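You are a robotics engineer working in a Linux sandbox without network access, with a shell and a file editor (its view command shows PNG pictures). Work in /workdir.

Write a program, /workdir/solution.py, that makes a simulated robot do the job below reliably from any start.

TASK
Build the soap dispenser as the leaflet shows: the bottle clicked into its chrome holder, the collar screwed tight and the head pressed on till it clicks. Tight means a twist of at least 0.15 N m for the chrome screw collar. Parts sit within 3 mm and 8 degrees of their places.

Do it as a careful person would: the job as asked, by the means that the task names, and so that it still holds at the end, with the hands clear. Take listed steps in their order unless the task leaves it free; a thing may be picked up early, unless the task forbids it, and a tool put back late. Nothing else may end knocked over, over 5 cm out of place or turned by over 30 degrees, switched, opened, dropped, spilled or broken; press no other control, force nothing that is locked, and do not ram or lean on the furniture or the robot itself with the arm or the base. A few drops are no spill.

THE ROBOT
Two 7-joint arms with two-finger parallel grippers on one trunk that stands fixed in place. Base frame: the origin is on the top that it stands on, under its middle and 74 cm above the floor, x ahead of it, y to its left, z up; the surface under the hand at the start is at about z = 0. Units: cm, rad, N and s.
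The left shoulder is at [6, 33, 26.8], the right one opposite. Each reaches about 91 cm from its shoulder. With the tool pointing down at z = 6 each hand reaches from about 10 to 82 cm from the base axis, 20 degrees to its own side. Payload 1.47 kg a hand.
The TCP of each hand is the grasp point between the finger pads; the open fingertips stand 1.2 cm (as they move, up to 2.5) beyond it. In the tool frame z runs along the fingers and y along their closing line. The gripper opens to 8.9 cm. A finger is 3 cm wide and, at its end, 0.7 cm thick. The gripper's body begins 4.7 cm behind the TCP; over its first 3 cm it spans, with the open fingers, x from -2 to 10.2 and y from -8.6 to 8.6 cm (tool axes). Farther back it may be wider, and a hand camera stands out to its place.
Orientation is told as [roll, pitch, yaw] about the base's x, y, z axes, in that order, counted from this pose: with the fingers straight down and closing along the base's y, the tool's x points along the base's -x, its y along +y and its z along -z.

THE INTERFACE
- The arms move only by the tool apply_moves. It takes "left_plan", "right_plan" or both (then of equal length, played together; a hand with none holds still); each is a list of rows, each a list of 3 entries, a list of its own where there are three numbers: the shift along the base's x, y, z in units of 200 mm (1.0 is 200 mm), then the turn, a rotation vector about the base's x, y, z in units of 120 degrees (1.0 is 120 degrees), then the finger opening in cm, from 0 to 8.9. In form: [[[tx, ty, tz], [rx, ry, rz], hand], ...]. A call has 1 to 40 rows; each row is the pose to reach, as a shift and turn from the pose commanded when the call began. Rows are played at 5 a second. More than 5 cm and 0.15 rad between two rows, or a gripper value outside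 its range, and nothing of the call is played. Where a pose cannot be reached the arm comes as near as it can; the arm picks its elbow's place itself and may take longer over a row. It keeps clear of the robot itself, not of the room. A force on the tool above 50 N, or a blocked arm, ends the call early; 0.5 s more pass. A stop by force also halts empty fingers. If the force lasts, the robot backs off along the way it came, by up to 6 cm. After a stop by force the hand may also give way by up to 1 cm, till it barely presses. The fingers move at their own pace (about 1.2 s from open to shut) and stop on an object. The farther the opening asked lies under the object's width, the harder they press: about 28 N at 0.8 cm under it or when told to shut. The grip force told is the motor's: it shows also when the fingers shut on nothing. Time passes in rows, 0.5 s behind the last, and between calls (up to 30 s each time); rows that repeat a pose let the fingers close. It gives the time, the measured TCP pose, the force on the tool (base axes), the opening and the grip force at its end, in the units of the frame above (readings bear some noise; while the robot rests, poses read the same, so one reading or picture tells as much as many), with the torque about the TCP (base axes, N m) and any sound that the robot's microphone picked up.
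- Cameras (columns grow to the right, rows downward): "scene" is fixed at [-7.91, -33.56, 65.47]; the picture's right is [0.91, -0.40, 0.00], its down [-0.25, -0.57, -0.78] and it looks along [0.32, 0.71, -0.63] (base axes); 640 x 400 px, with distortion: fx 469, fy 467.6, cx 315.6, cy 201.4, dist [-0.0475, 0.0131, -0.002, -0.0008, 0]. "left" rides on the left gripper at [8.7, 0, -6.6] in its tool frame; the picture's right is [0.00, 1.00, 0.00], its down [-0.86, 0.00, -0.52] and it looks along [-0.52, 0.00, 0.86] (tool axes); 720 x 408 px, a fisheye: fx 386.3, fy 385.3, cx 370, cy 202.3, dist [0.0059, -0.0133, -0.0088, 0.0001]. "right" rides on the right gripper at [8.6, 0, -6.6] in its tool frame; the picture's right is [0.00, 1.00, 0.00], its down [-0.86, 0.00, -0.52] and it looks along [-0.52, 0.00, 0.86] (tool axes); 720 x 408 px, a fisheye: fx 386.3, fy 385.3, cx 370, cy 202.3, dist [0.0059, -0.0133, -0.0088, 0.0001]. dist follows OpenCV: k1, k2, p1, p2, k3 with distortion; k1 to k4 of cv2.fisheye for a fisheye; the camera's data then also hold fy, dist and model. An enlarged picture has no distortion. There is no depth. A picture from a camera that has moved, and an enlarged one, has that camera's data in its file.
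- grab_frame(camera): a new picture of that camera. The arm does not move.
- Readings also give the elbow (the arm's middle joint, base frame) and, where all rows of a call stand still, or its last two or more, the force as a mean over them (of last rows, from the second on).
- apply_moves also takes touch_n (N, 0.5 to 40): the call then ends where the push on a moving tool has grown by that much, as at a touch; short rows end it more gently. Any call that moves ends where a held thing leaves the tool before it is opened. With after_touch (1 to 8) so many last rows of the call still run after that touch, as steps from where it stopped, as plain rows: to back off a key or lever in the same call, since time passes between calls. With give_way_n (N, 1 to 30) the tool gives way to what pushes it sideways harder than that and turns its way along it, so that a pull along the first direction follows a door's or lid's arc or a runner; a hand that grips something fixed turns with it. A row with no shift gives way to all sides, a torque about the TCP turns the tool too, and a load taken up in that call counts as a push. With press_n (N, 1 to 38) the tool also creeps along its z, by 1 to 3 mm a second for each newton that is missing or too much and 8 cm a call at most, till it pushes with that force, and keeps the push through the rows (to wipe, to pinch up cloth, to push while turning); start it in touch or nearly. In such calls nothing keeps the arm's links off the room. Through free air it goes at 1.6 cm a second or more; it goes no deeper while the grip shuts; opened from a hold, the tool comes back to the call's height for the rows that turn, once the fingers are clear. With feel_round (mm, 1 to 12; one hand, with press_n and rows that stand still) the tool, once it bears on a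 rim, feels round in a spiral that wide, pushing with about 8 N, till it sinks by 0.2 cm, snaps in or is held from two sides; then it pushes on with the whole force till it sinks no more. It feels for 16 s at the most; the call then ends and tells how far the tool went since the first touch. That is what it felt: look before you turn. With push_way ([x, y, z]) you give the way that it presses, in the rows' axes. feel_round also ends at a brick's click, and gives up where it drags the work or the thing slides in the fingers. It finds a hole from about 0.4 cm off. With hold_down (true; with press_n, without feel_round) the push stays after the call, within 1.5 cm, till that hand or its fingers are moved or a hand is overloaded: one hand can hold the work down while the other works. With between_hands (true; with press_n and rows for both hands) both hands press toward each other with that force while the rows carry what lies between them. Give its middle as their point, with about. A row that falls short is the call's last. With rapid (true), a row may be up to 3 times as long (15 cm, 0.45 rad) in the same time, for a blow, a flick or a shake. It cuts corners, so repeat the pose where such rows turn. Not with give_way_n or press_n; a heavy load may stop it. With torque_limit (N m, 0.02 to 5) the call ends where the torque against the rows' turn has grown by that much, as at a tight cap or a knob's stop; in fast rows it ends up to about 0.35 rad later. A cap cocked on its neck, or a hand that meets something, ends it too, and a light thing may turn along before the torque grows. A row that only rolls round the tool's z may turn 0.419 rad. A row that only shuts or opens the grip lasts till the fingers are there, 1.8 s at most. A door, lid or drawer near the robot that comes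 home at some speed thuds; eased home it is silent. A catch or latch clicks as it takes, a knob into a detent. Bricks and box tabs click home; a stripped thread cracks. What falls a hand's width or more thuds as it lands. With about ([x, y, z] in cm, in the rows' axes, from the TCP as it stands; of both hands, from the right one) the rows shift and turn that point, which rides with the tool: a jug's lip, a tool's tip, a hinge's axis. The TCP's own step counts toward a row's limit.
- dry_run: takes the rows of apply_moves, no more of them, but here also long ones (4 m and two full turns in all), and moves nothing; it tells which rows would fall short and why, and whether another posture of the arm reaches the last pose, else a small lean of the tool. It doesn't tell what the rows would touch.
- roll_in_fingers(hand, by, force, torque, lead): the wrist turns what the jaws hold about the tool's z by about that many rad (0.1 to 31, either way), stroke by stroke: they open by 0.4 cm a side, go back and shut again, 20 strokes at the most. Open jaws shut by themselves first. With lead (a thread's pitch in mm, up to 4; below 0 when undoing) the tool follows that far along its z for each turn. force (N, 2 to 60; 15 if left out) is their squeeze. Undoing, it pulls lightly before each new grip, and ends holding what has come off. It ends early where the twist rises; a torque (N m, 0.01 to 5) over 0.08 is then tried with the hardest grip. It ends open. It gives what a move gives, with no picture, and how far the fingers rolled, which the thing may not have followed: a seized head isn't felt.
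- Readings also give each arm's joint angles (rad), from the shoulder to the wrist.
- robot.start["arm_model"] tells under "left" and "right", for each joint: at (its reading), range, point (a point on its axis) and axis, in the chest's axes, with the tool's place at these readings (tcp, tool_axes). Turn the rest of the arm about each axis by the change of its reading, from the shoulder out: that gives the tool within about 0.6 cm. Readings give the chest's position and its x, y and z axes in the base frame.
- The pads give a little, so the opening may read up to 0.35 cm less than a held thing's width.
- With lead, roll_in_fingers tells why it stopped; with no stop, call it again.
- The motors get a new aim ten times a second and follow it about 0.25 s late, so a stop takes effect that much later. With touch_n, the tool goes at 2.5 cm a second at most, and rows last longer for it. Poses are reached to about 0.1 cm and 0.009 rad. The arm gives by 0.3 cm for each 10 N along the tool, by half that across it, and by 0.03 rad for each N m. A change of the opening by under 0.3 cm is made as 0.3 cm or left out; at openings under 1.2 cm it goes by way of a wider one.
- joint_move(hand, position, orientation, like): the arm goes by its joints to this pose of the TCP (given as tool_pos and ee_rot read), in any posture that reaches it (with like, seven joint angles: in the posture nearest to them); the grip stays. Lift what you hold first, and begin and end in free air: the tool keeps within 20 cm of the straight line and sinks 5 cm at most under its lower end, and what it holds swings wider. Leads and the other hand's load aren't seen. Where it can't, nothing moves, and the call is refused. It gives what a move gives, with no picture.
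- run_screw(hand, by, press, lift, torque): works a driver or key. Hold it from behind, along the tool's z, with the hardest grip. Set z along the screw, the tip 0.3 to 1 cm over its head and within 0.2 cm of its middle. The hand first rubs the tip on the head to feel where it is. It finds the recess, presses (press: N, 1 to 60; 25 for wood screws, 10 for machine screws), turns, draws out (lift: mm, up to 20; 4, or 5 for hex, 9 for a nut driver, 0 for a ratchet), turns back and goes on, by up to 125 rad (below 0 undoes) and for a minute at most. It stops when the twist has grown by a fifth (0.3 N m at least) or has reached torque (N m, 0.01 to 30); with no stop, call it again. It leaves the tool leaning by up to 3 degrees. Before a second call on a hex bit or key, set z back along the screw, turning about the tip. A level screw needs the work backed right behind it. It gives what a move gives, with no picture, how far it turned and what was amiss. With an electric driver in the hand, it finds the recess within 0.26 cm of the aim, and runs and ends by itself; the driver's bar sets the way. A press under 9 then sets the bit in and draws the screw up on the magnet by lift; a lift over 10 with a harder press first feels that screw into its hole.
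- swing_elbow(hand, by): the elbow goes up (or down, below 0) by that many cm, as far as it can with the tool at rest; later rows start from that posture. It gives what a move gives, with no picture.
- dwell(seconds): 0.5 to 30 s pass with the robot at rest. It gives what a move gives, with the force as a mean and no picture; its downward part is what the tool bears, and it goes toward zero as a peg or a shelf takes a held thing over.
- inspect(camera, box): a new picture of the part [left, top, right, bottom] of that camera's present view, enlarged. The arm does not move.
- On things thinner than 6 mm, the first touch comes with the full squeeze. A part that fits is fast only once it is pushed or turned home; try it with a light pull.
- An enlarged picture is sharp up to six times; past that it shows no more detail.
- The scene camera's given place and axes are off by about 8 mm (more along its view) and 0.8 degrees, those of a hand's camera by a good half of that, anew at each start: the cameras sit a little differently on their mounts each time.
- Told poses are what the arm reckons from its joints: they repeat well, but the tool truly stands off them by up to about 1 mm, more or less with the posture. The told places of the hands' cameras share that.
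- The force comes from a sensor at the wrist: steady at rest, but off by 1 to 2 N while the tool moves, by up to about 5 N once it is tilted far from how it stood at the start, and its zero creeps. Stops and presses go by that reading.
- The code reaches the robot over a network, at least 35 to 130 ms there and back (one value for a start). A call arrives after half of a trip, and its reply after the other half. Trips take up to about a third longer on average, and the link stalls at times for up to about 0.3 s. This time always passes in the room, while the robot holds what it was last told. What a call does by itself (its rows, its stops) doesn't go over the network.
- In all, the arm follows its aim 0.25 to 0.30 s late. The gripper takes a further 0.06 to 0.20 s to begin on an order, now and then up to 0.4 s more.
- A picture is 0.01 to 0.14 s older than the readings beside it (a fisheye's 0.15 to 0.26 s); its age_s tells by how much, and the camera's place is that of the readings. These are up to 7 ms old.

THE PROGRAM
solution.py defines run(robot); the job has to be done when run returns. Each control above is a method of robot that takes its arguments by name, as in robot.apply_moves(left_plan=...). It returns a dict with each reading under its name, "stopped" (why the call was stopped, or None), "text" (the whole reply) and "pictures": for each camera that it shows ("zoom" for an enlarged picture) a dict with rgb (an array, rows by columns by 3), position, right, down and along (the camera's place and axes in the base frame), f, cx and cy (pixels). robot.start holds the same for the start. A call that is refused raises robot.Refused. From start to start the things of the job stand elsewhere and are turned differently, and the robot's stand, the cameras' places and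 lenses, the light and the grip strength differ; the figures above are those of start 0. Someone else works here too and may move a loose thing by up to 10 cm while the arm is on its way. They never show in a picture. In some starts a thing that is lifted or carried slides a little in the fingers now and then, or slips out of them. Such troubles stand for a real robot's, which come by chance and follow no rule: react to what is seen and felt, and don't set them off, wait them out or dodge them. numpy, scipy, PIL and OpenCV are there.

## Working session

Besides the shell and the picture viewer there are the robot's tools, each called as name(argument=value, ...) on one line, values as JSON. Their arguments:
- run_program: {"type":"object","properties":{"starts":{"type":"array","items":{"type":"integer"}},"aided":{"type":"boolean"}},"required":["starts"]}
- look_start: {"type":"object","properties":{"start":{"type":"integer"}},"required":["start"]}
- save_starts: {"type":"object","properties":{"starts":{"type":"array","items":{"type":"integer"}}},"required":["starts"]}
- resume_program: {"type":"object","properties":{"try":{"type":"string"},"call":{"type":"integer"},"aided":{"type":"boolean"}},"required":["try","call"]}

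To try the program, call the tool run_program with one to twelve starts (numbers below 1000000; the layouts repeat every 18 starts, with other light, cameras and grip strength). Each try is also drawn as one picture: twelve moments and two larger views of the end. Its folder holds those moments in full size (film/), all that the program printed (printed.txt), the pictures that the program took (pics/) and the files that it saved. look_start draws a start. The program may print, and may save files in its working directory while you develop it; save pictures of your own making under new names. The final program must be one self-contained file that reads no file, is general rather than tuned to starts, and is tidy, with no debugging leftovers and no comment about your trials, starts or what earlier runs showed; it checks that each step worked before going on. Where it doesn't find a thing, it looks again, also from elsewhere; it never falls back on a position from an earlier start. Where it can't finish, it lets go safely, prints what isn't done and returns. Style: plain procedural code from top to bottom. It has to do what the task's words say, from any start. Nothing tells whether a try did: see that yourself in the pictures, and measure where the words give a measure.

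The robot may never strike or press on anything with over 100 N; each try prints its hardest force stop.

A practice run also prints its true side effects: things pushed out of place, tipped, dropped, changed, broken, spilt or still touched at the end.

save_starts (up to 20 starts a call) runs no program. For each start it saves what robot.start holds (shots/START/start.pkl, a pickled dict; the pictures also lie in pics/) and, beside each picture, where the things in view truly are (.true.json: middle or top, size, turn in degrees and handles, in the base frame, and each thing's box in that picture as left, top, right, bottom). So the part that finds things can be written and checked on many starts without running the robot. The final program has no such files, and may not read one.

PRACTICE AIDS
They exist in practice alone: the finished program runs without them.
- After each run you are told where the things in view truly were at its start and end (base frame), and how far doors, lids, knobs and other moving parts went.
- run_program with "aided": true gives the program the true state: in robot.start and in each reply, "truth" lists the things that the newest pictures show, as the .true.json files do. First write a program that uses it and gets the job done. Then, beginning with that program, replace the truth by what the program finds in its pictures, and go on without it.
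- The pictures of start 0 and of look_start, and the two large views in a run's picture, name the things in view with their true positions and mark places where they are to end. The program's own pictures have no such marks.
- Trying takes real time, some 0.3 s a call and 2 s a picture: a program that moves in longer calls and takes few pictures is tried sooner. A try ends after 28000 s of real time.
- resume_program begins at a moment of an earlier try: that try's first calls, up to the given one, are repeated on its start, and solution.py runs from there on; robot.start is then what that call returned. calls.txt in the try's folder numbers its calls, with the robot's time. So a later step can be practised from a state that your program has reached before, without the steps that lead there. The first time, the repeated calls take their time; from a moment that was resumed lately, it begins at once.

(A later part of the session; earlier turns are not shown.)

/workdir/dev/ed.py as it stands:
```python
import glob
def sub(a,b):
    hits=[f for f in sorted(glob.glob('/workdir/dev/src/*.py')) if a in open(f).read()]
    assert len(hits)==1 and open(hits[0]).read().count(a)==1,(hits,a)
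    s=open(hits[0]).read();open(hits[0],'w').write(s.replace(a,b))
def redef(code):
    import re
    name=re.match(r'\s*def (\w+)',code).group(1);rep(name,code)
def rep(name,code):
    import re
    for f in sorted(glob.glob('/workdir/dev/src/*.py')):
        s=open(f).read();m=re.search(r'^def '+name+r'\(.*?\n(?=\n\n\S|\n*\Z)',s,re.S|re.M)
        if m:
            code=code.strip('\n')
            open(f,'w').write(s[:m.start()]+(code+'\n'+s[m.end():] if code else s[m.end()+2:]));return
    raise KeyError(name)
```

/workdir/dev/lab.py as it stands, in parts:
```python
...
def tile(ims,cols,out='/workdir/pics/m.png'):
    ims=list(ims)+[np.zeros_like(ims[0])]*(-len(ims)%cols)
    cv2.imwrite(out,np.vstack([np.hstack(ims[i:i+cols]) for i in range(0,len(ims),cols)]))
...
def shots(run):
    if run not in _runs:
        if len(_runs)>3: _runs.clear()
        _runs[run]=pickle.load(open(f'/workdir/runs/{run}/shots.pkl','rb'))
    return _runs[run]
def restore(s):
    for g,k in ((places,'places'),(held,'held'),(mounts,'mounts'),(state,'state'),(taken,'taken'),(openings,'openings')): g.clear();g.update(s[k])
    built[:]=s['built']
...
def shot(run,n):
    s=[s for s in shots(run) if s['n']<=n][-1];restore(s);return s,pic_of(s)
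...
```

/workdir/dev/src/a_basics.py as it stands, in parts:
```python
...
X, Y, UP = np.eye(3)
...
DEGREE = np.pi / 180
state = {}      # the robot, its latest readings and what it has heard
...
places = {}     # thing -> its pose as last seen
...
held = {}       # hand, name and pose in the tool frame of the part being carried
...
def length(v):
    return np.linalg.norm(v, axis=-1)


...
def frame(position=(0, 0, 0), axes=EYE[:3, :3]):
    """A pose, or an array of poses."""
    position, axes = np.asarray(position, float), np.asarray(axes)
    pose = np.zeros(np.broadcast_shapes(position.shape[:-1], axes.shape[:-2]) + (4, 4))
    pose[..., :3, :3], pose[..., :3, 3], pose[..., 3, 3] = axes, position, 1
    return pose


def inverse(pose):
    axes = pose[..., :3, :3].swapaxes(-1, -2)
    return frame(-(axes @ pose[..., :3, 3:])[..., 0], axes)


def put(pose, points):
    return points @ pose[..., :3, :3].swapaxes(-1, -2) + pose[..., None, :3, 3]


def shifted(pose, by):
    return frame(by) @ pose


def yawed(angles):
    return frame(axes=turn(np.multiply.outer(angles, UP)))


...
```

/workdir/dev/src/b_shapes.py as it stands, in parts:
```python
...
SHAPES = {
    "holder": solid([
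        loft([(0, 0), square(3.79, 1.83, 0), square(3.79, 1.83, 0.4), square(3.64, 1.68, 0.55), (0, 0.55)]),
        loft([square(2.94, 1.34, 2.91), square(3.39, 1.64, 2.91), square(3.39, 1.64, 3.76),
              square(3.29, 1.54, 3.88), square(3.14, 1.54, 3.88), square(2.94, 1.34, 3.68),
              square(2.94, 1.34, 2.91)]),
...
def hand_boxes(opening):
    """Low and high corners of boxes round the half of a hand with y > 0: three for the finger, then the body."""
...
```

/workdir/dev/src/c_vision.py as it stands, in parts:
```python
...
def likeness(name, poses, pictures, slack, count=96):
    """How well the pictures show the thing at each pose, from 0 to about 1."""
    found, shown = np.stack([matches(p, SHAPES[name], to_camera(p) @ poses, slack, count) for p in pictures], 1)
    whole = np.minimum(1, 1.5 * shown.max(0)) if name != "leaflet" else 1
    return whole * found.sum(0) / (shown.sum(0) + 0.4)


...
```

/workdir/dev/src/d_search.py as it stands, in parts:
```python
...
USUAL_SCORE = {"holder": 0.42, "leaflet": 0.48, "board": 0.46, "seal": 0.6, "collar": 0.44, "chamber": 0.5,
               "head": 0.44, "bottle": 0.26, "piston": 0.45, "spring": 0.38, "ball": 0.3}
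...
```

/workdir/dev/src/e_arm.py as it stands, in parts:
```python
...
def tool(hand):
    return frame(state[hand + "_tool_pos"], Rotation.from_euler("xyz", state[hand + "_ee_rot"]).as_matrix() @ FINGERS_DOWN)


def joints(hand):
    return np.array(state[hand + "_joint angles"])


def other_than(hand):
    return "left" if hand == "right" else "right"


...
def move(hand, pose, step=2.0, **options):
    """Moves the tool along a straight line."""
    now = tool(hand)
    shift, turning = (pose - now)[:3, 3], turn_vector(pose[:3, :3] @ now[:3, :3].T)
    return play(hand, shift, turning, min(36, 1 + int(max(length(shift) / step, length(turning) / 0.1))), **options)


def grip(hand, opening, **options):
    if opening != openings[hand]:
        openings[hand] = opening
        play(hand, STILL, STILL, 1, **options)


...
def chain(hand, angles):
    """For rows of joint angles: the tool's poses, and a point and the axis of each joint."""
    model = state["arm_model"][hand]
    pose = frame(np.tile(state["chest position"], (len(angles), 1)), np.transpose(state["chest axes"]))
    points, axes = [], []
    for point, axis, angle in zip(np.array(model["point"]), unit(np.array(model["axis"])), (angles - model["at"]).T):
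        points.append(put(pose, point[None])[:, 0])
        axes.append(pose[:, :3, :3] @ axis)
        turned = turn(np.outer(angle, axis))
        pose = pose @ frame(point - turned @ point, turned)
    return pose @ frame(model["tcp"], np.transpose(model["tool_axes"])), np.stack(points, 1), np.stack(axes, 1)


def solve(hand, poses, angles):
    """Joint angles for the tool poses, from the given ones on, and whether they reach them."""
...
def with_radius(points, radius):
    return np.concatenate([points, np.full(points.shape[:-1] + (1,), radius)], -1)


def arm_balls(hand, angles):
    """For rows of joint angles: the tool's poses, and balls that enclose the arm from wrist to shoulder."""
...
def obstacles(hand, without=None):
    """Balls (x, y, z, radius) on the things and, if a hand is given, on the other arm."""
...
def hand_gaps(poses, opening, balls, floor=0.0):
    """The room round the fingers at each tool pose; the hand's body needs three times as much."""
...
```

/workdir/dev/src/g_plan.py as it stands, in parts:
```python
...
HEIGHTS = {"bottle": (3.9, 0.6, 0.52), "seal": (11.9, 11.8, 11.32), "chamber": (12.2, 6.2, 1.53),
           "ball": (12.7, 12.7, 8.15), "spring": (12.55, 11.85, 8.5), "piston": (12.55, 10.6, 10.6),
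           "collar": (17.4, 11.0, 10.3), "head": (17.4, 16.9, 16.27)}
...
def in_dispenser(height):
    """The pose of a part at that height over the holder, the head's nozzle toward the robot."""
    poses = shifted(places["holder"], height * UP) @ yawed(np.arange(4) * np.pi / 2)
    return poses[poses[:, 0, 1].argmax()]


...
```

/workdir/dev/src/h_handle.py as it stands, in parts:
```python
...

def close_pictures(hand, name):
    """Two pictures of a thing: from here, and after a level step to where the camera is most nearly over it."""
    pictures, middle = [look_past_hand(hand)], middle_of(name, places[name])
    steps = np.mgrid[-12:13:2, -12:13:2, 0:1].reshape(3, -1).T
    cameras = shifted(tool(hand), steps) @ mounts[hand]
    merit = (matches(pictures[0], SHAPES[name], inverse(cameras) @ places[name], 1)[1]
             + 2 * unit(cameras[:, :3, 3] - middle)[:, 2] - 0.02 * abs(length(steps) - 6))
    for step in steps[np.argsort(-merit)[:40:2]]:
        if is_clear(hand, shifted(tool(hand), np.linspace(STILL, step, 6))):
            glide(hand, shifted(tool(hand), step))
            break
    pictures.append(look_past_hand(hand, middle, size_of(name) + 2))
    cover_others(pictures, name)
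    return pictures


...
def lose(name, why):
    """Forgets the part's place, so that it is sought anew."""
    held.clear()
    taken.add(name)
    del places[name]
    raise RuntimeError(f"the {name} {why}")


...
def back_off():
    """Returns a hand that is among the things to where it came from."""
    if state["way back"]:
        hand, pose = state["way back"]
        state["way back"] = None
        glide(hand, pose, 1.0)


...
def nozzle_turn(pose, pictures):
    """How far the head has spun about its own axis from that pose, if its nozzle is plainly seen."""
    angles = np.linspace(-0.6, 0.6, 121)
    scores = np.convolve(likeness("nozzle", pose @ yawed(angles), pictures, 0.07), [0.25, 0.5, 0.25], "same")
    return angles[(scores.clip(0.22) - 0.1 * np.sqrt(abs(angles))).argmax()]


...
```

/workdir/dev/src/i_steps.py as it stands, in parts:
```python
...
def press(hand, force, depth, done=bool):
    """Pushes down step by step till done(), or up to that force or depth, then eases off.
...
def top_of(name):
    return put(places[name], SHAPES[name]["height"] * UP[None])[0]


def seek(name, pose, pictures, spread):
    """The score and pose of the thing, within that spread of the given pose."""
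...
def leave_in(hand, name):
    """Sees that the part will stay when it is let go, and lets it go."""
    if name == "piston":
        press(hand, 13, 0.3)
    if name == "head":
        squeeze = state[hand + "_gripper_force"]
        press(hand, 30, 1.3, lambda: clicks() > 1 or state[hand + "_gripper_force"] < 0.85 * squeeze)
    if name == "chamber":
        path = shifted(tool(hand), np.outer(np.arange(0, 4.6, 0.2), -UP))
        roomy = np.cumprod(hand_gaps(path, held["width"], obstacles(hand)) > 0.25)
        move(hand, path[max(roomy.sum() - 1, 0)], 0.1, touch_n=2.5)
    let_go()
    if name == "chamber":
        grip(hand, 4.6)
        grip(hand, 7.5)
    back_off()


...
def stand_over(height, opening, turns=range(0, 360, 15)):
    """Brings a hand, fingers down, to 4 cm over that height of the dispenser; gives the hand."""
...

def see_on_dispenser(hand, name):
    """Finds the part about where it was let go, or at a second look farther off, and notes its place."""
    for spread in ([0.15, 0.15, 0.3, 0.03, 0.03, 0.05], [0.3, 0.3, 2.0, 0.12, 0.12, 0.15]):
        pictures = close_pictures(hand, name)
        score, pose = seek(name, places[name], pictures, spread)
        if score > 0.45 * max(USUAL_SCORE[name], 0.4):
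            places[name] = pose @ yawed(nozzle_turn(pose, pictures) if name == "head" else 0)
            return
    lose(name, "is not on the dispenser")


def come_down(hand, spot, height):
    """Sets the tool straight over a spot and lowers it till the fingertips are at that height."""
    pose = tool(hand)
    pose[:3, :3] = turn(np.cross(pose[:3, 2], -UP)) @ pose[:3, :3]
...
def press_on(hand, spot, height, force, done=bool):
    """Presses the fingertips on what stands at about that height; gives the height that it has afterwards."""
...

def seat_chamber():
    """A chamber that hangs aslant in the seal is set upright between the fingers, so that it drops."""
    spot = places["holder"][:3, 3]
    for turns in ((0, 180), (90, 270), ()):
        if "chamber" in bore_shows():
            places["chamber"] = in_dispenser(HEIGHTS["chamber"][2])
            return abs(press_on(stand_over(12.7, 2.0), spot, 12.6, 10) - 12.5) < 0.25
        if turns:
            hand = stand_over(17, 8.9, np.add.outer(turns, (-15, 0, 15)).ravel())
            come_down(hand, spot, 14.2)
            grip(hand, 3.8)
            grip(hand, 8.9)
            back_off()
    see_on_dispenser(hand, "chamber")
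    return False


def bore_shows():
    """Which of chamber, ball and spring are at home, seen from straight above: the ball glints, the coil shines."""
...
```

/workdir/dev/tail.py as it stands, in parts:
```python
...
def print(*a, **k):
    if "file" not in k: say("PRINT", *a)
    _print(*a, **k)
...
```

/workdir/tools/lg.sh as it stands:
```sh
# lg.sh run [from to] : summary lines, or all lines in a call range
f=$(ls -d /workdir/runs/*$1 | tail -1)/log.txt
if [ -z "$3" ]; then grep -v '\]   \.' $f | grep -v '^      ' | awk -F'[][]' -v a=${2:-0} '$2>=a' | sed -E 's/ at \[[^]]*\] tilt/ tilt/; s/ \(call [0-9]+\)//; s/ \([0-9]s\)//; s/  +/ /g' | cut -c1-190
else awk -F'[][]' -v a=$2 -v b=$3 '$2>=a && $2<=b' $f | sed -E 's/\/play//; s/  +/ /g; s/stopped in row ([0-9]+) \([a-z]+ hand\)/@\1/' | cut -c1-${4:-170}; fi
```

```bash
cd /workdir; bash tools/lg.sh 042_start61 335 376 190 | grep -v "dry"; bash tools/lg.sh 042_start61 436 443 190; echo; bash tools/lg.sh 042_start33 433 450 330;  grep -B1 "stopped short" runs/042_start33/log.txt | grep play | cut -c1-100; grep -o '"text": "[^"]*' runs/042_start33/calls.txt | head -2
```

```text
[335] . lower/move l [21.12, 11.64, 22.52] F [0.6, 0.2, -1.0] Mz 0.0 o 2.2 27.3 {'touch_n': 4} 
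[336] . lower/move l [21.1, 11.78, 21.46] F [0.7, 0.2, -1.1] Mz -0.01 o 2.2 27.5 {'touch_n': 4} 
[337] . lower/move l [21.17, 11.67, 15.04] F [0.7, 0.5, -0.8] Mz 0.03 o 2.2 27.3 {'touch_n': 2.5} 
[337] lower chamber True bottom [19.9 10.96 6.26] (0s)
[338] . leave_in/move l [21.17, 11.69, 14.74] F [0.9, 0.2, -1.1] Mz -0.03 o 2.2 27.3 {'touch_n': 2.5} @6: TOUCH as w 
[339] . let_go/grip l [21.17, 11.69, 14.74] F [0.8, 0.2, -1.2] Mz -0.01 o 2.76 0.2 
[340] . let_go/grip l [21.17, 11.69, 14.73] F [0.9, 0.3, -1.0] Mz -0.01 o 3.28 0.0 
[341] . leave_in/grip l [21.17, 11.69, 14.73] F [0.9, 0.3, -1.1] Mz -0.01 o 4.56 0.0 
[342] . leave_in/grip l [21.17, 11.69, 14.72] F [0.9, 0.3, -1.0] Mz -0.02 o 7.44 0.1 
[343] . glide/move l [21.16, 11.71, 25.03] F [0.8, 0.5, -1.3] Mz 0.02 o 7.48 0.2 
[344] . park/travel/swing l [25.97, 44.99, 45.04] F [0.2, 0.3, -0.4] Mz 0.02 o 7.44 0.1 
[346] . go_to_any/travel/swing r [19.61, 7.11, 30.03] F [0.1, 0.0, 0.0] Mz -0.01 o 1.96 0.0 
[347] . go_to_any/travel/swing r [19.67, 7.06, 21.34] F [-0.3, 0.1, 0.0] Mz -0.05 o 1.96 0.1 
[348] . go/grip r [19.66, 7.05, 21.33] F [-0.3, 0.0, 0.1] Mz -0.04 o 8.88 0.0 
[349] bore_shows () [-0.06] (1s)
[351] . go_to_any/travel/swing r [19.69, 7.05, 30.02] F [-0.6, -0.3, -0.2] Mz -0.07 o 8.88 0.1 
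[352] . go_to_any/travel/swing r [19.89, 10.88, 23.45] F [-0.3, 0.0, 0.0] Mz -0.01 o 8.88 0.2 
[353] . glide/move r [19.9, 10.91, 23.54] F [-0.3, 0.1, 0.0] Mz -0.02 o 8.88 0.0 
[354] . come_down/move r [19.97, 10.83, 16.45] F [-0.8, -0.6, -0.1] Mz -0.02 o 8.88 0.1 {'touch_n': 4} 
[355] . come_down/move r [19.9, 10.88, 15.81] F [-0.3, 0.1, -0.1] Mz -0.02 o 8.88 0.1 {'touch_n': 4} 
[356] . come_down/move r [19.86, 10.84, 15.42] F [-0.5, -0.2, -0.3] Mz -0.01 o 8.88 0.0 {'touch_n': 4} 
[357] . seat_chamber/grip r [19.86, 10.85, 15.43] F [-0.5, 0.1, 0.1] Mz -0.02 o 3.84 0.1 
[358] . seat_chamber/grip r [19.87, 10.84, 15.42] F [-0.4, 0.1, 0.1] Mz -0.01 o 8.88 0.2 
[359] . glide/move r [19.91, 10.91, 23.45] F [-0.5, 0.1, -0.2] Mz -0.01 o 8.88 0.0 
[361] . go_to_any/travel/swing r [19.67, 6.99, 30.02] F [-0.3, 0.1, 0.1] Mz -0.04 o 8.88 0.0 
[362] . go_to_any/travel/swing r [19.68, 7.07, 21.25] F [-0.4, 0.0, 0.1] Mz -0.05 o 8.88 0.1 
[363] bore_shows () [-0.07] (1s)
[365] . go_to_any/travel/swing r [19.68, 7.03, 30.05] F [-0.5, 0.4, 0.3] Mz -0.06 o 8.88 0.0 
[366] . go_to_any/travel/swing r [19.9, 10.95, 23.48] F [-0.5, -0.3, -0.2] Mz -0.03 o 8.88 0.0 
[367] . glide/move r [19.87, 10.85, 23.47] F [-0.4, -0.1, 0.0] Mz -0.02 o 8.88 0.0 
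[368] . come_down/move r [19.93, 10.89, 16.5] F [-0.5, 0.0, 0.1] Mz -0.02 o 8.88 0.0 {'touch_n': 4} 
[369] . come_down/move r [19.92, 10.81, 15.77] F [-0.3, 0.0, 0.0] Mz -0.01 o 8.88 0.0 {'touch_n': 4} 
[370] . come_down/move r [19.95, 10.84, 15.51] F [-0.5, -0.1, 0.1] Mz -0.02 o 8.88 0.0 {'touch_n': 4} 
[371] . seat_chamber/grip r [19.96, 10.85, 15.51] F [-0.5, 0.0, 0.0] Mz -0.01 o 3.76 0.0 
[372] . seat_chamber/grip r [19.96, 10.85, 15.5] F [-0.3, 0.1, 0.0] Mz -0.01 o 8.88 0.0 
[373] . glide/move r [19.87, 10.85, 23.46] F [-0.3, 0.1, -0.2] Mz -0.02 o 8.88 0.0 
[375] . go_to_any/travel/swing r [23.08, 8.77, 21.3] F [-0.3, 0.3, 0.2] Mz -0.01 o 8.88 0.1 
[376] bore_shows () [-0.04] (1s)
[436] . come_down/move r [19.87, 10.93, 15.53] F [-0.4, 0.0, -0.1] Mz -0.02 o 8.88 0.1 {'touch_n': 4} 
[437] . seat_chamber/grip r [19.87, 10.91, 15.5] F [-0.3, 0.1, -0.1] Mz -0.03 o 3.76 0.1 
[438] . seat_chamber/grip r [19.88, 10.91, 15.49] F [-0.3, 0.1, -0.1] Mz -0.03 o 8.88 0.1 
[439] . glide/move r [19.9, 10.83, 23.53] F [-0.4, 0.0, 0.0] Mz -0.02 o 8.88 0.0 
[441] . go_to_any/travel/swing r [19.67, 6.97, 30.08] F [-0.4, 0.4, 0.2] Mz -0.05 o 8.88 0.0 
[442] . go_to_any/travel/swing r [19.65, 7.01, 21.38] F [-0.3, 0.1, 0.9] Mz -0.05 o 8.88 0.0 
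[443] bore_shows ('chamber',) [0.45] (1s)

[433] . dry right hand would fall short: row 1 (row 1: the arm would meet the robot's body; short by 20.8 cm and 0.593 rad; no clear posture reaches the last pose from here)
[434] . dry right hand would fall short: row 1 (row 1: the arm would meet the robot's body; short by 13.5 cm and 0.576 rad; no clear posture reaches the last pose from here; it does with the tool turned by [-0.052, 0.471, -0.244] rad about the base axes)
[437] plan_grasp spring goalz 11.8 right pitch -30 width 1.58 merit 1.28 at [ 15.74 -31.08 3.75] way [0. 0. 8.] (11s)
[438] . close_in/grip r [26.03, -45.02, 45.0] F [-0.1, 0.0, 1.1] Mz 0.01 o 2.57 0.0 
[439] . close_in/travel/swing r [32.75, -36.63, 17.99] F [0.2, 0.1, 0.3] Mz 0.0 o 2.57 0.1 
[440] . close_in/travel/swing r [15.77, -31.1, 11.69] F [0.4, -0.3, 0.7] Mz -0.05 o 2.57 0.1 
[442] . dry right hand would fall short: row 1 (row 1: the arm would meet the robot's body; short by 5.3 cm and 0.0 rad; another posture of the arm reaches the last pose)
[443] . dry right hand would fall short: row 1 (row 1: the arm would meet the robot's body; short by 1.3 cm and 0.0 rad; no clear posture reaches the last pose from here; it does with the tool turned by [0.209, -0.14, -0.087] rad about the base axes)
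[445] . glide/move r [13.72, -25.07, 11.75] F [0.5, -0.3, 0.6] Mz -0.03 o 2.57 0.0 
[446] find_near score 0.55 spring at [ 15.82 -31.05 1.25] tilt 0.0 | TRUE [15.8, -31.1, 1.3] tilt 0 yaw -63.0 (call 446) err [ 0.02 0.05 -0.05] (1s)
[447] . glide/move r [15.99, -31.03, 11.71] F [0.4, -0.4, 0.7] Mz -0.03 o 2.57 0.0 
[448] . close_in/move r [16.06, -31.01, 10.82] F [0.5, 0.0, 0.6] Mz 0.0 o 2.57 0.1 {'touch_n': 5} 
[449] . close_in/move r [16.06, -31.01, 10.83] F [0.8, -0.2, 0.4] Mz -0.03 o 2.57 0.0 {'touch_n': 5} 
[450] . close_in/move r [16.06, -31.01, 10.83] F [0.6, -0.5, 0.7] Mz -0.04 o 2.57 0.2 {'touch_n': 5} 
[450] PRINT Mishap: the hand has stopped short of the spring
[450]   . close_in/move/play r [16.06, -31.01, 10.83] F [0.6, -0.5, 0.7] Mz -0.04 o 2.57 0.2 {'touch
[530]   . close_in/move/play l [16.91, -30.92, 5.24] F [-1.1, -1.3, -0.3] Mz -0.09 o 2.57 0.1 {'touc
[603]   . close_in/move/play l [17.11, -30.29, 5.21] F [-0.8, -1.2, -0.2] Mz -0.05 o 2.57 0.0 {'touc
[734]   . close_in/move/play l [15.83, -31.16, 11.2] F [-0.8, -0.7, -0.2] Mz -0.03 o 2.57 0.1 {'touc
[865]   . close_in/move/play l [15.85, -31.08, 11.16] F [-0.4, -0.6, 0.1] Mz -0.02 o 2.57 0.1 {'touc
[996]   . close_in/move/play l [17.24, -31.15, 4.76] F [-1.2, -0.8, 0.1] Mz -0.08 o 2.57 0.1 {'touch
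[1127]   . close_in/move/play l [15.94, -31.11, 11.17] F [-0.6, -0.2, 0.0] Mz 0.0 o 2.51 0.0 {'touch
[1254]   . close_in/move/play l [17.21, -31.16, 4.68] F [-0.8, -0.9, -0.3] Mz -0.09 o 2.57 0.1 {'tou
[1381]   . close_in/move/play l [16.04, -31.08, 11.07] F [-0.4, -0.5, -0.1] Mz -0.02 o 2.57 0.0 {'to
[1501]   . close_in/move/play l [17.12, -30.41, 5.04] F [-0.6, -1.2, -0.4] Mz -0.06 o 2.57 0.0 {'tou
```

```bash
cd /workdir; cat > /tmp/v5.py <<'EOF'
exec(open('/workdir/dev/lab.py').read())
ims=[]
for n in (349,363,376,381,384,429):
    s,p=shot('042_start61',n);print(s['n'],s['truth']['chamber']['centre'],s['truth']['chamber']['tilt'],s['truth']['seal']['centre'],s['truth']['seal']['tilt'])
    ims.append(cv2.resize(p['rgb'][:,:,::-1],(330,330)))
tile(ims,3)
EOF
python /tmp/v5.py
```

```text
349 [20.3, 10.6, 11.0] 22 [20.0, 11.0, 11.8] 0
363 [20.3, 10.6, 11.0] 22 [20.0, 11.0, 11.8] 0
376 [20.4, 10.8, 11.0] 22 [20.0, 11.0, 11.8] 0
381 [20.4, 10.8, 11.0] 22 [20.0, 11.0, 11.8] 0
384 [20.4, 10.8, 11.0] 22 [20.0, 11.0, 11.8] 0
429 [20.4, 10.8, 11.0] 22 [20.0, 11.0, 11.8] 0
```

View /workdir/pics/m.png

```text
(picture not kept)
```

```bash
cd /workdir; cat > /tmp/e7.py <<'EOF'
exec(open('/workdir/dev/ed.py').read())
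redef('''
def seat_chamber():
    """A chamber that has not dropped into the bottle is set upright or pushed down."""
    spot = places["holder"][:3, 3]
    for _ in range(4):
        if "chamber" in bore_shows():
            places["chamber"] = in_dispenser(HEIGHTS["chamber"][2])
            return abs(press_on(stand_over(12.7, 2.0), spot, 12.6, 10) - 12.5) < 0.25
        hand = stand_over(17, 2.0)
        see_on_dispenser(hand, "chamber")
        top = top_of("chamber")
        if length((top - spot)[:2]) > 0.6:
            set_upright(top)
        else:
            press_on(hand, top, max(top[2], 12.6), 10)
    return False
''')
sub('''def seat_chamber():''','''def set_upright(top):
    """Closes the fingers, along the way that it leans, loosely on the flange of a chamber with its top there."""
    x, y, _ = put(inverse(in_dispenser(0)), top[None])[0]
    hand = stand_over(17, 8.9, np.arctan2(y, x) / DEGREE + np.array([90, 270]))
    come_down(hand, top_of("seal"), 14.2)
    for opening in (3.6, 4.6, 8.9):
        grip(hand, opening)
    back_off()


def seat_chamber():''')
redef('''
def see_on_dispenser(hand, name):
    """Finds the part about where it was let go, or at a second look farther off, and notes its place."""
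    pose = places[name]
    for spread, needed in (([0.15, 0.15, 0.3, 0.03, 0.03, 0.05], 0.65), ([0.3, 0.3, 2.0, 0.15, 0.15, 0.15], 0.45)):
        pictures = close_pictures(hand, name)
        poses = np.array([pose, seek(name, places[name], pictures, spread)[1]])
        scores = likeness(name, poses, pictures, 0.08)
        pose = poses[scores.argmax()]
        if scores.max() > needed * max(USUAL_SCORE[name], 0.4):
            places[name] = pose @ yawed(nozzle_turn(pose, pictures) if name == "head" else 0)
            return
    lose(name, "is not on the dispenser")
''')
sub('''        path = shifted(tool(hand), np.outer(np.arange(0, 4.6, 0.2), -UP))
        roomy = np.cumprod(hand_gaps(path, held["width"], obstacles(hand)) > 0.25)
        move(hand, path[max(roomy.sum() - 1, 0)], 0.1, touch_n=2.5)
''','''        path = shifted(tool(hand), np.outer(np.arange(0.1, 2, 0.1), -UP))
        press(hand, 5, 0.1 * np.cumprod(hand_gaps(path, held["width"], obstacles(hand)) > 0.2).sum())
''')
EOF
python /tmp/e7.py; bash tools/lg.sh 042_start51 | grep "plan_grasp spring"; cat > /tmp/v6.py <<'EOF'
exec(open('/workdir/dev/lab.py').read())
def boxgaps(pose,opening,balls):
    low,high=hand_boxes(opening).swapaxes(0,1);P=put(inverse(pose),balls[:,:3]);P[:,1]=abs(P[:,1])
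    return (length(P[None]-P[None].clip(low[:,None],high[:,None]))-balls[:,3]).min(1)
def report(tag,h,pose,op):
    a=solve(h,pose[None],joints(h)[None])[0];_,arm=arm_balls(h,a);S=with_radius(SHAPES['stand']['skin'],0)
    oa=arm_balls(other_than(h),joints(other_than(h))[None])[1][0]
    print(tag,h[0],pose[:3,3].round(1),'z',pose[:3,2].round(2),'stand',boxgaps(pose,op,S).round(1),'wrist',(cdist(arm[0,:9,:3],S[:,:3]).min()-6).round(1),
      'ownarm',boxgaps(pose,op,arm[0,9:]).min().round(1),'wr',(cdist(arm[0,:1,:3],arm[0,10:,:3]).min()-13.5).round(1),'other',boxgaps(pose,op,oa).min().round(1),(cdist(arm[0,:9,:3],oa[:,:3])-oa[:,3]-6).min().round(1),'j',a[0].round(1)[[1,3,5]])
for run in ('042_start33','042_start51'):
    log=open(f'/workdir/runs/{run}/log.txt').read()
    for m in re.finditer(r'\[(\d+)\]   \. close_in/move/play (\w) (\[.*?\]).*\n.*stopped short',log):
        s,p=shot(run,int(m.group(1)));h=s['hand'];report('STOP',h,frame(eval(m.group(3)),s['tool'][:3,:3]),s['opening'])
for run in sorted(glob.glob('/workdir/runs/04*_start*/shots.pkl')):
    run=run.split('/')[-2]
    for s in shots(run):
        if 'close_in' in s['who'] and 'close_pictures' not in s['who']:
            restore(s)
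            if boxgaps(s['tool'],s['opening'],with_radius(SHAPES['stand']['skin'],0)).min()<4.5: report('ok '+run[9:],s['hand'],s['tool'],s['opening'])
print(state['arm_model']['right']['range'])
EOF
python /tmp/v6.py | sed -E 's/  +/ /g'
```

```text
[419] plan_grasp spring goalz 11.8 right pitch -30 width 1.58 merit 1.28 at [ 15.81 -31.11 3.75] way [0. 0. 8.]
[539] plan_grasp spring goalz 11.8 left pitch 40 width 1.58 merit 0.91 at [ 16.82 -30.77 3.75] way [2.64 0.71 7.52] (19s)
STOP r [ 16.1 -31. 10.8] z [-0.48 -0.13 -0.87] stand [ 2.8 3.7 4.7 5.9 5.3 6.4 4.4 14.8] wrist 11.8 ownarm 3.8 wr 5.0 other 51.2 46.1 j [-0.7 3. 1.4]
STOP l [ 16.9 -30.9 5.2] z [-0.62 -0.17 -0.77] stand [3.5 4.3 5.9 7.4 7. 9. 5.1 1.8] wrist 12.7 ownarm 26.7 wr 26.4 other 3.9 11.5 j [0.9 1.3 1.1]
STOP l [ 17.1 -30.3 5.2] z [-0.56 -0.32 -0.77] stand [3.4 4.3 5.7 7.3 6.9 8.9 5.2 1.9] wrist 12.2 ownarm 25.9 wr 26.8 other 3.8 11.3 j [0.8 1.6 0.9]
STOP l [ 15.8 -31.2 11.2] z [-0.33 -0.09 -0.94] stand [ 2.8 3.6 4.1 4.9 4.1 4.5 2.4 14. ] wrist 7.9 ownarm 27.5 wr 26.4 other 1.6 6.7 j [0.7 1.4 1.1]
STOP l [ 15.8 -31.1 11.2] z [-0.33 -0.09 -0.94] stand [ 2.9 3.7 4.1 5. 4.1 4.5 2.5 14.1] wrist 7.7 ownarm 27.5 wr 26.4 other 1.6 6.7 j [0.7 1.4 1.1]
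STOP l [ 17.2 -31.2 4.8] z [-0.64 -0. -0.77] stand [3.5 4.5 6.1 7.6 7.3 9.2 5.3 2. ] wrist 12.7 ownarm 27.4 wr 25.3 other 4.3 11.9 j [1.1 1. 1.4]
STOP l [ 15.9 -31.1 11.2] z [-0.33 -0.09 -0.94] stand [ 2.9 3.7 4.2 5. 4.2 4.6 2.6 14.1] wrist 7.8 ownarm 27.5 wr 26.4 other 1.7 6.8 j [0.7 1.4 1.1]
STOP l [ 17.2 -31.2 4.7] z [-0.64 0. -0.77] stand [3.4 4.4 6. 7.6 7.3 9.1 5.3 1.9] wrist 12.5 ownarm 27.4 wr 25.3 other 4.3 11.8 j [1.1 0.9 1.4]
STOP l [ 16. -31.1 11.1] z [-0.33 -0.09 -0.94] stand [ 3. 3.8 4.3 5.1 4.3 4.7 2.7 14.3] wrist 7.8 ownarm 27.4 wr 26.4 other 1.9 6.8 j [0.7 1.4 1.1]
STOP l [ 17.1 -30.4 5. ] z [-0.56 -0.32 -0.77] stand [3.4 4.3 5.7 7.2 6.9 8.8 5.2 1.8] wrist 12.2 ownarm 25.8 wr 26.7 other 3.9 11.3 j [0.8 1.6 0.9]
STOP r [ 15.9 -31. 10.8] z [-0.48 -0.13 -0.87] stand [ 2.7 3.6 4.6 5.8 5.1 6.3 4.3 14.6] wrist 11.7 ownarm 3.7 wr 4.9 other 51.1 46.1 j [-0.7 3. 1.4]
ok 18 l [ 8.8 20.2 3.2] z [-0.08 0.45 -0.89] stand [4.2 5.2 7.5 8.5 7.8 5.4 4.6 3.9] wrist 8.2 ownarm 9.4 wr 4.1 other 28.0 34.3 j [-0.3 3. 0.9]
ok 18 r [14.2 2.6 4.5] z [ 0. 0.01 -1. ] stand [5.4 5.6 3.6 1.8 1.3 1.5 1.4 1.8] wrist 5.7 ownarm 22.8 wr 15.3 other 17.8 24.7 j [0. 2.6 0.5]
ok 20 r [18.3 3.8 4.5] z [ 0. -0. -1.] stand [ 9. 8.7 6.6 4.1 4.7 4.6 7.2 13.4] wrist 8.6 ownarm 26.2 wr 17.3 other 18.0 24.3 j [0.1 2.5 0.5]
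ok 20 l [ 12.9 -11.2 3.8] z [ 0.11 -0.02 -0.99] stand [ 8.5 8.3 6.1 3.1 3.5 3.3 6.4 12.9] wrist 2.7 ownarm 25.2 wr 21.5 other 8.8 16.4 j [0.3 2.4 0.5]
ok 20 l [ 13.6 -11.1 4.6] z [ 0.13 0.02 -0.99] stand [ 8.4 8.1 6. 3.3 4.2 4.3 7.5 12.6] wrist 2.8 ownarm 25.2 wr 22.1 other 7.8 15.7 j [0.2 2.3 0.6]
ok 20 l [ 13.4 -11.2 4.6] z [ 0.12 0.02 -0.99] stand [ 8.4 8.1 5.9 3.2 4.2 4.3 7.6 12.5] wrist 2.8 ownarm 25.2 wr 22.2 other 7.6 15.5 j [0.3 2.3 0.6]
ok 20 l [ 13. -11. 4.4] z [ 0.17 -0. -0.98] stand [ 8.1 7.9 5.7 2.9 3.3 3.3 6.2 12.6] wrist 2.6 ownarm 25.2 wr 21.7 other 8.3 15.9 j [0.2 2.3 0.6]
ok 20 l [ 13.2 -11.2 4.5] z [ 0.17 0.05 -0.98] stand [8.5 8.1 6. 3.3 4.5 4.7 7.7 7.2] wrist 2.5 ownarm 25.0 wr 22.7 other 6.2 14.5 j [0.3 2.3 0.7]
ok 20 l [ 4.6 18.5 3.1] z [-0.09 0.33 -0.94] stand [5.1 5.9 7.7 7.3 6.9 3.7 3.9 2.1] wrist 6.7 ownarm 8.9 wr 2.3 other 28.4 35.4 j [-0.4 3.1 0.8]
ok 22 r [ 21. -31.3 3.1] z [-0.38 0.26 -0.89] stand [5.6 6.1 7.3 7.4 7.1 8. 6.3 4. ] wrist 8.2 ownarm 6.4 wr 4.3 other 53.6 53.7 j [-0.3 3. 0.9]
ok 24 l [ 17.2 -22. 4.7] z [-0.04 -0.17 -0.98] stand [6.9 7.4 8.1 7.9 7.2 6.9 4.5 2.1] wrist 6.0 ownarm 24.6 wr 26.0 other 5.2 11.0 j [0.5 2. 0.5]
ok 24 r [14.7 -0.9 3.8] z [-0.2 -0.28 -0.94] stand [ 5.4 5.4 3.4 1.4 2.1 2.8 4.1 11.6] wrist 8.7 ownarm 25.6 wr 19.8 other 16.2 22.0 j [0.2 2.4 0.9]
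ok 26 r [16.5 6.2 3.4] z [ 0.04 -0.26 -0.96] stand [8.2 8.4 7. 6.5 5.4 4.5 3.9 2.6] wrist 5.7 ownarm 26.5 wr 23.3 other 8.3 15.7 j [0.3 2.3 0.8]
ok 27 l [18.4 33.8 3.5] z [-0.25 -0.49 -0.84] stand [ 3.1 3.3 3.7 3.3 3.9 4.9 5.9 12.2] wrist 6.8 ownarm 7.9 wr 2.8 other 61.1 50.7 j [-0.3 3.1 1. ]
ok 27 l [11.7 21. 3.8] z [-0.43 0.25 -0.87] stand [3.5 4.2 5.8 6.7 6.3 7.5 5. 2.1] wrist 8.6 ownarm 4.7 wr 4.4 other 37.1 40.4 j [-0.3 3. 0.9]
ok 29 r [10.7 -8.1 3.4] z [-0. 0. -1.] stand [4.1 4.1 2.5 1.7 2.5 1.5 1.2 9.2] wrist 8.4 ownarm 12.0 wr 4.6 other 28.0 33.6 j [-0.3 3. 0.4]
ok 29 r [ 5.2 -17.8 3.8] z [-0.17 -0.3 -0.94] stand [5.9 6.5 7.5 6.1 6.1 5.4 4.4 3.1] wrist 7.3 ownarm 8.9 wr 2.6 other 28.3 35.3 j [-0.5 3.1 0.9]
ok 30 r [14.5 8.2 3.9] z [ 0.04 -0.34 -0.94] stand [5.9 6.1 4.8 4.7 4.3 4.9 6. 7.5] wrist 3.7 ownarm 27.9 wr 25.2 other 5.0 11.3 j [0.4 2.1 1. ]
ok 30 r [10.1 18.6 3. ] z [ 0.08 0.15 -0.99] stand [4.8 5.1 5.8 5.2 5.3 5. 4.8 3.8] wrist 1.1 ownarm 24.2 wr 24.1 other 4.3 12.2 j [0.4 2.2 0.4]
ok 30 r [ 16.3 -25. 4.9] z [ 0.13 -0.48 -0.87] stand [4.6 4.8 4.4 3.2 3.7 4.5 5.6 5. ] wrist 6.1 ownarm 5.2 wr 1.1 other 33.6 38.3 j [-0.6 3.1 1. ]
ok 30 l [ 9.1 -9.8 3.9] z [-0.01 -0. -1. ] stand [5.2 4.8 3.2 1.2 2. 1.4 3.2 8.1] wrist 1.4 ownarm 24.6 wr 20.6 other 10.6 17.1 j [0.2 2.4 0.5]
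ok 35 r [20.6 32.8 2.7] z [-0. 0. -1.] stand [4.4 4.6 5. 4.4 4.3 3.4 3.8 3.1] wrist 6.4 ownarm 26.2 wr 26.1 other 0.9 2.6 j [1. 1.2 1. ]
ok 38 r [18.2 3.8 4.5] z [-0. -0. -1.] stand [ 8.9 8.6 6.5 4.1 4.6 4.6 7.2 13.3] wrist 8.5 ownarm 26.2 wr 17.4 other 17.9 24.2 j [0.1 2.5 0.5]
ok 38 l [ 13. -11.2 4.4] z [ 0.18 -0. -0.98] stand [ 8.3 8. 5.8 2.9 3.5 3.5 6.3 12.6] wrist 2.0 ownarm 25.2 wr 21.8 other 8.1 15.7 j [0.3 2.3 0.6]
ok 38 l [ 4.5 18.4 3.1] z [-0.08 0.33 -0.94] stand [5.1 6. 7.8 7.2 6.7 3.3 3.8 2.1] wrist 6.8 ownarm 9.0 wr 2.4 other 28.2 35.3 j [-0.4 3.1 0.8]
ok 39 l [ 17.6 -37.8 4.9] z [-0.29 -0.17 -0.94] stand [4. 4.5 4.1 3.6 3.4 3.7 3.9 2.9] wrist 7.5 ownarm 26.9 wr 25.6 other 4.3 3.7 j [1. 1. 1.]
ok 41 l [17.9 -1. 4.5] z [ 0. -0. -1.] stand [8.9 8.4 6.4 3.8 4.8 5. 8.2 9.6] wrist 8.9 ownarm 23.3 wr 15.0 other 18.7 26.7 j [0. 2.6 0.5]
ok 41 r [20.6 32.2 2.9] z [ 0. -0. -1.] stand [ 6.6 7.1 7.6 8.1 7. 5.9 4.1 17. ] wrist 6.5 ownarm 27.0 wr 26.2 other 3.3 2.6 j [0.9 1.2 1. ]
ok 41 r [18.1 38.8 3. ] z [-0.3 0.18 -0.94] stand [2.8 3.1 3.7 3.4 4. 4.3 4.9 4. ] wrist 7.0 ownarm 27.0 wr 25.3 other 5.5 3.9 j [1.1 0.9 1. ]
ok 41 r [ 6. -21.6 4.3] z [ 0.08 -0.49 -0.87] stand [3.2 4.2 5.7 6.8 6.2 3.3 4.5 2.7] wrist 8.1 ownarm 7.8 wr 3.6 other 28.5 33.9 j [-0.4 3. 1. ]
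ok 43 l [20.9 -0.4 3. ] z [ 0.05 0.02 -1. ] stand [11.8 12. 10.4 9.2 8.3 7.2 4.3 1.3] wrist 10.9 ownarm 23.3 wr 15.3 other 21.2 27.7 j [0.1 2.6 0.4]
ok 43 l [10.9 -7.6 4.5] z [ 0. 0. -1.] stand [ 4.9 5. 3.2 2.5 1.4 1.6 1.9 11.6] wrist 2.8 ownarm 24.6 wr 19.2 other 12.9 19.3 j [0.2 2.5 0.5]
ok 43 r [8. 4.3 3.8] z [-0.25 -0.44 -0.87] stand [ 0.7 1.4 2. 2.5 1.5 3. 1.6 11.6] wrist 4.0 ownarm 28.1 wr 24.8 other 5.1 11.9 j [0.4 2.1 1.1]
ok 43 l [15.9 -6.7 6.1] z [ 0. 0. -1.] stand [ 7. 7.2 6. 5.9 4.8 4.8 4.1 15. ] wrist 6.2 ownarm 25.7 wr 19.3 other 14.2 21.0 j [0.1 2.5 0.6]
ok 43 r [16. 22.1 3. ] z [-0.17 -0.04 -0.98] stand [4.2 4.3 4.5 3.4 4.6 4.4 6.5 6.1] wrist 7.3 ownarm 25.6 wr 26.9 other 3.3 7.3 j [0.6 1.8 0.8]
ok 45 l [18.7 33.9 3.4] z [-0.25 -0.48 -0.84] stand [ 3.2 3.5 3.9 3.6 4.1 5.2 6.1 12.5] wrist 7.0 ownarm 8.1 wr 3.0 other 61.2 50.9 j [-0.3 3.1 1. ]
ok 45 l [11.8 21. 3.8] z [-0.44 0.24 -0.86] stand [3.5 4.3 5.8 6.7 6.3 7.5 5.1 2.2] wrist 8.6 ownarm 4.7 wr 4.5 other 37.6 40.6 j [-0.3 3. 0.9]
ok 46 l [ 19. -34.7 3.7] z [-0.29 -0.15 -0.94] stand [ 3.7 4. 4.2 2.8 4.4 5.5 8.5 10.7] wrist 8.4 ownarm 26.2 wr 26.1 other 6.0 5.4 j [0.9 1.2 0.9]
ok 46 l [ 16.4 -18.7 3.4] z [ 0. 0. -1.] stand [8.6 8.9 8.7 8.4 7.8 6.8 5.7 4. ] wrist 5.2 ownarm 26.6 wr 26.1 other 4.2 10.0 j [0.5 2. 0.7]
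ok 49 l [ 20.2 -34. 4. ] z [-0.09 -0.15 -0.98] stand [4.4 4.6 4.5 3.1 4. 3.8 6. 5.6] wrist 7.8 ownarm 25.5 wr 26.4 other 2.5 4.3 j [0.9 1.3 0.8]
ok 51 l [22.9 6.3 3.6] z [ 0.43 0.25 -0.87] stand [13.3 13.6 12.1 8.8 7.9 3.8 2.6 3.1] wrist 8.2 ownarm 19.8 wr 14.2 other 18.9 27.0 j [0. 2.7 0.7]
ok 33 l [16.9 -8.8 3.7] z [-0. -0.01 -1. ] stand [7.5 7.3 5.3 3.8 5. 4.6 7.8 7.8] wrist 6.8 ownarm 24.7 wr 20.7 other 13.3 19.7 j [0.2 2.4 0.5]
ok 51 l [ 17. -31. 3.8] z [-0.62 -0.17 -0.76] stand [2.8 3.7 5.9 7.4 7.1 9. 5.2 1.9] wrist 12.6 ownarm 26.7 wr 26.3 other 4.8 11.5 j [0.9 1.3 1.1]
ok 52 r [19.3 9.9 3.3] z [ 0.17 -0.2 -0.96] stand [12.7 13.1 12.1 11.5 10.4 9.3 5.2 2.1] wrist 5.3 ownarm 25.4 wr 24.5 other 7.0 13.6 j [0.4 2.2 0.8]
ok 52 l [17.3 -4.9 4.5] z [ 0.01 -0. -1. ] stand [ 8.1 8.1 6.2 5. 4.2 3.6 5. 14.6] wrist 7.7 ownarm 25.5 wr 17.9 other 16.4 23.2 j [0.1 2.5 0.5]
ok 54 l [ 8.8 20. 3.2] z [-0.07 0.45 -0.89] stand [4.4 5.4 7.6 8.7 8.1 5.2 4.4 3.8] wrist 8.5 ownarm 9.6 wr 4.5 other 27.7 34.0 j [-0.3 3. 0.9]
ok 54 r [14.5 2.6 4.5] z [-0. -0. -1.] stand [5.6 5.7 3.8 2. 1.6 1.7 1.6 1.8] wrist 5.9 ownarm 23.0 wr 15.5 other 17.8 24.5 j [0. 2.6 0.5]
ok 56 r [18.2 3.7 4.5] z [-0. -0. -1.] stand [ 8.9 8.5 6.4 4. 4.6 4.5 7.1 13.3] wrist 8.6 ownarm 26.2 wr 17.3 other 18.0 24.3 j [0.1 2.5 0.5]
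ok 56 l [ 13.1 -11.1 4.3] z [ 0.18 0. -0.98] stand [ 8.3 8. 5.8 2.9 3.4 3.4 6.3 12.6] wrist 2.1 ownarm 25.2 wr 21.8 other 8.2 15.8 j [0.2 2.3 0.6]
ok 56 l [ 4.6 18.6 3.1] z [-0.09 0.33 -0.94] stand [5. 5.9 7.7 7.4 6.9 3.6 4. 2.2] wrist 6.7 ownarm 8.8 wr 2.2 other 28.5 35.5 j [-0.4 3.1 0.8]
ok 58 r [ 21.2 -31.3 3.2] z [-0.38 0.25 -0.89] stand [5.8 6.3 7.5 7.7 7.4 8.3 6.5 4.2] wrist 8.5 ownarm 6.5 wr 4.6 other 53.6 54.0 j [-0.3 3. 0.9]
ok 58 l [ 19.9 -41.7 4.8] z [-0.01 -0.34 -0.94] stand [ 8. 7.9 6.9 3.9 4.5 4. 7.4 12.1] wrist 5.2 ownarm 26.9 wr 25.9 other 1.5 2.2 j [1.1 1.1 0.7]
ok 61 l [20.7 -0.2 2.9] z [ 0.05 0.02 -1. ] stand [11.7 12. 10.4 9.1 8.1 7. 4.1 1.1] wrist 10.9 ownarm 23.1 wr 15.2 other 21.2 27.8 j [0.1 2.6 0.4]
ok 61 l [10.4 -8. 4.5] z [-0.01 -0. -1. ] stand [5. 5.2 3.4 1.8 1.3 1.5 2.1 9.4] wrist 2.2 ownarm 25.3 wr 19.3 other 11.4 19.0 j [0.2 2.5 0.5]
ok 61 r [8.3 4.6 3.8] z [-0.25 -0.43 -0.87] stand [ 1.1 1.8 2.4 2.9 1.8 3.3 1.8 11.6] wrist 4.2 ownarm 28.1 wr 25.0 other 5.0 11.8 j [0.4 2.1 1.1]
ok 61 l [15.8 -6.8 6.1] z [-0. 0. -1.] stand [ 6.9 7.2 5.9 5.9 4.8 4.8 4.2 15. ] wrist 6.2 ownarm 25.7 wr 19.3 other 14.2 21.0 j [0.1 2.5 0.6]
ok 61 r [16. 22. 3.1] z [-0.17 -0.05 -0.98] stand [4.3 4.4 4.5 3.4 4.6 4.4 6.6 6.1] wrist 7.1 ownarm 25.6 wr 26.9 other 3.2 7.3 j [0.6 1.8 0.8]
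ok 65 r [10.7 -7.9 3.5] z [ 0. 0. -1.] stand [4. 4. 2.4 1.6 2.3 1.2 1.2 9.4] wrist 8.6 ownarm 12.1 wr 4.7 other 27.8 33.5 j [-0.3 3. 0.4]
ok 65 r [ 5. -17.8 3.7] z [-0.17 -0.3 -0.94] stand [5.8 6.4 7.5 6. 6. 5.3 4.3 3. ] wrist 7.3 ownarm 9.0 wr 2.6 other 28.3 35.3 j [-0.4 3.1 0.9]
ok 66 r [14.5 8.3 3.9] z [ 0.04 -0.35 -0.94] stand [6. 6.2 5. 4.8 4.4 5.1 6. 7.3] wrist 3.9 ownarm 28.1 wr 25.4 other 4.7 11.0 j [0.4 2.1 1. ]
ok 66 r [10.1 18.7 3. ] z [ 0.08 0.15 -0.98] stand [4.8 5.1 5.8 5.1 5.3 5. 4.9 3.8] wrist 1.1 ownarm 24.1 wr 24.1 other 4.3 12.2 j [0.4 2.2 0.4]
ok 66 l [ 16.4 -24.9 4.9] z [-0.24 -0.43 -0.87] stand [4.5 5.4 6.7 7.8 7.3 8.4 4.9 1.5] wrist 6.2 ownarm 23.7 wr 26.0 other 3.8 10.9 j [0.5 2. 0.4]
ok 66 l [ 9.1 -9.7 4. ] z [-0. -0.01 -1. ] stand [5.1 4.7 3.1 1.1 1.9 1.4 3.1 8.1] wrist 1.3 ownarm 24.6 wr 20.5 other 10.8 17.2 j [0.2 2.4 0.5]
[[-3.05433, 3.05433], [-2.02458, 2.05949], [-3.05433, 3.05433], [-0.05236, 3.15905], [-3.05433, 3.05433], [-1.65806, 3.10669], [-3.05433, 3.05433]]
```

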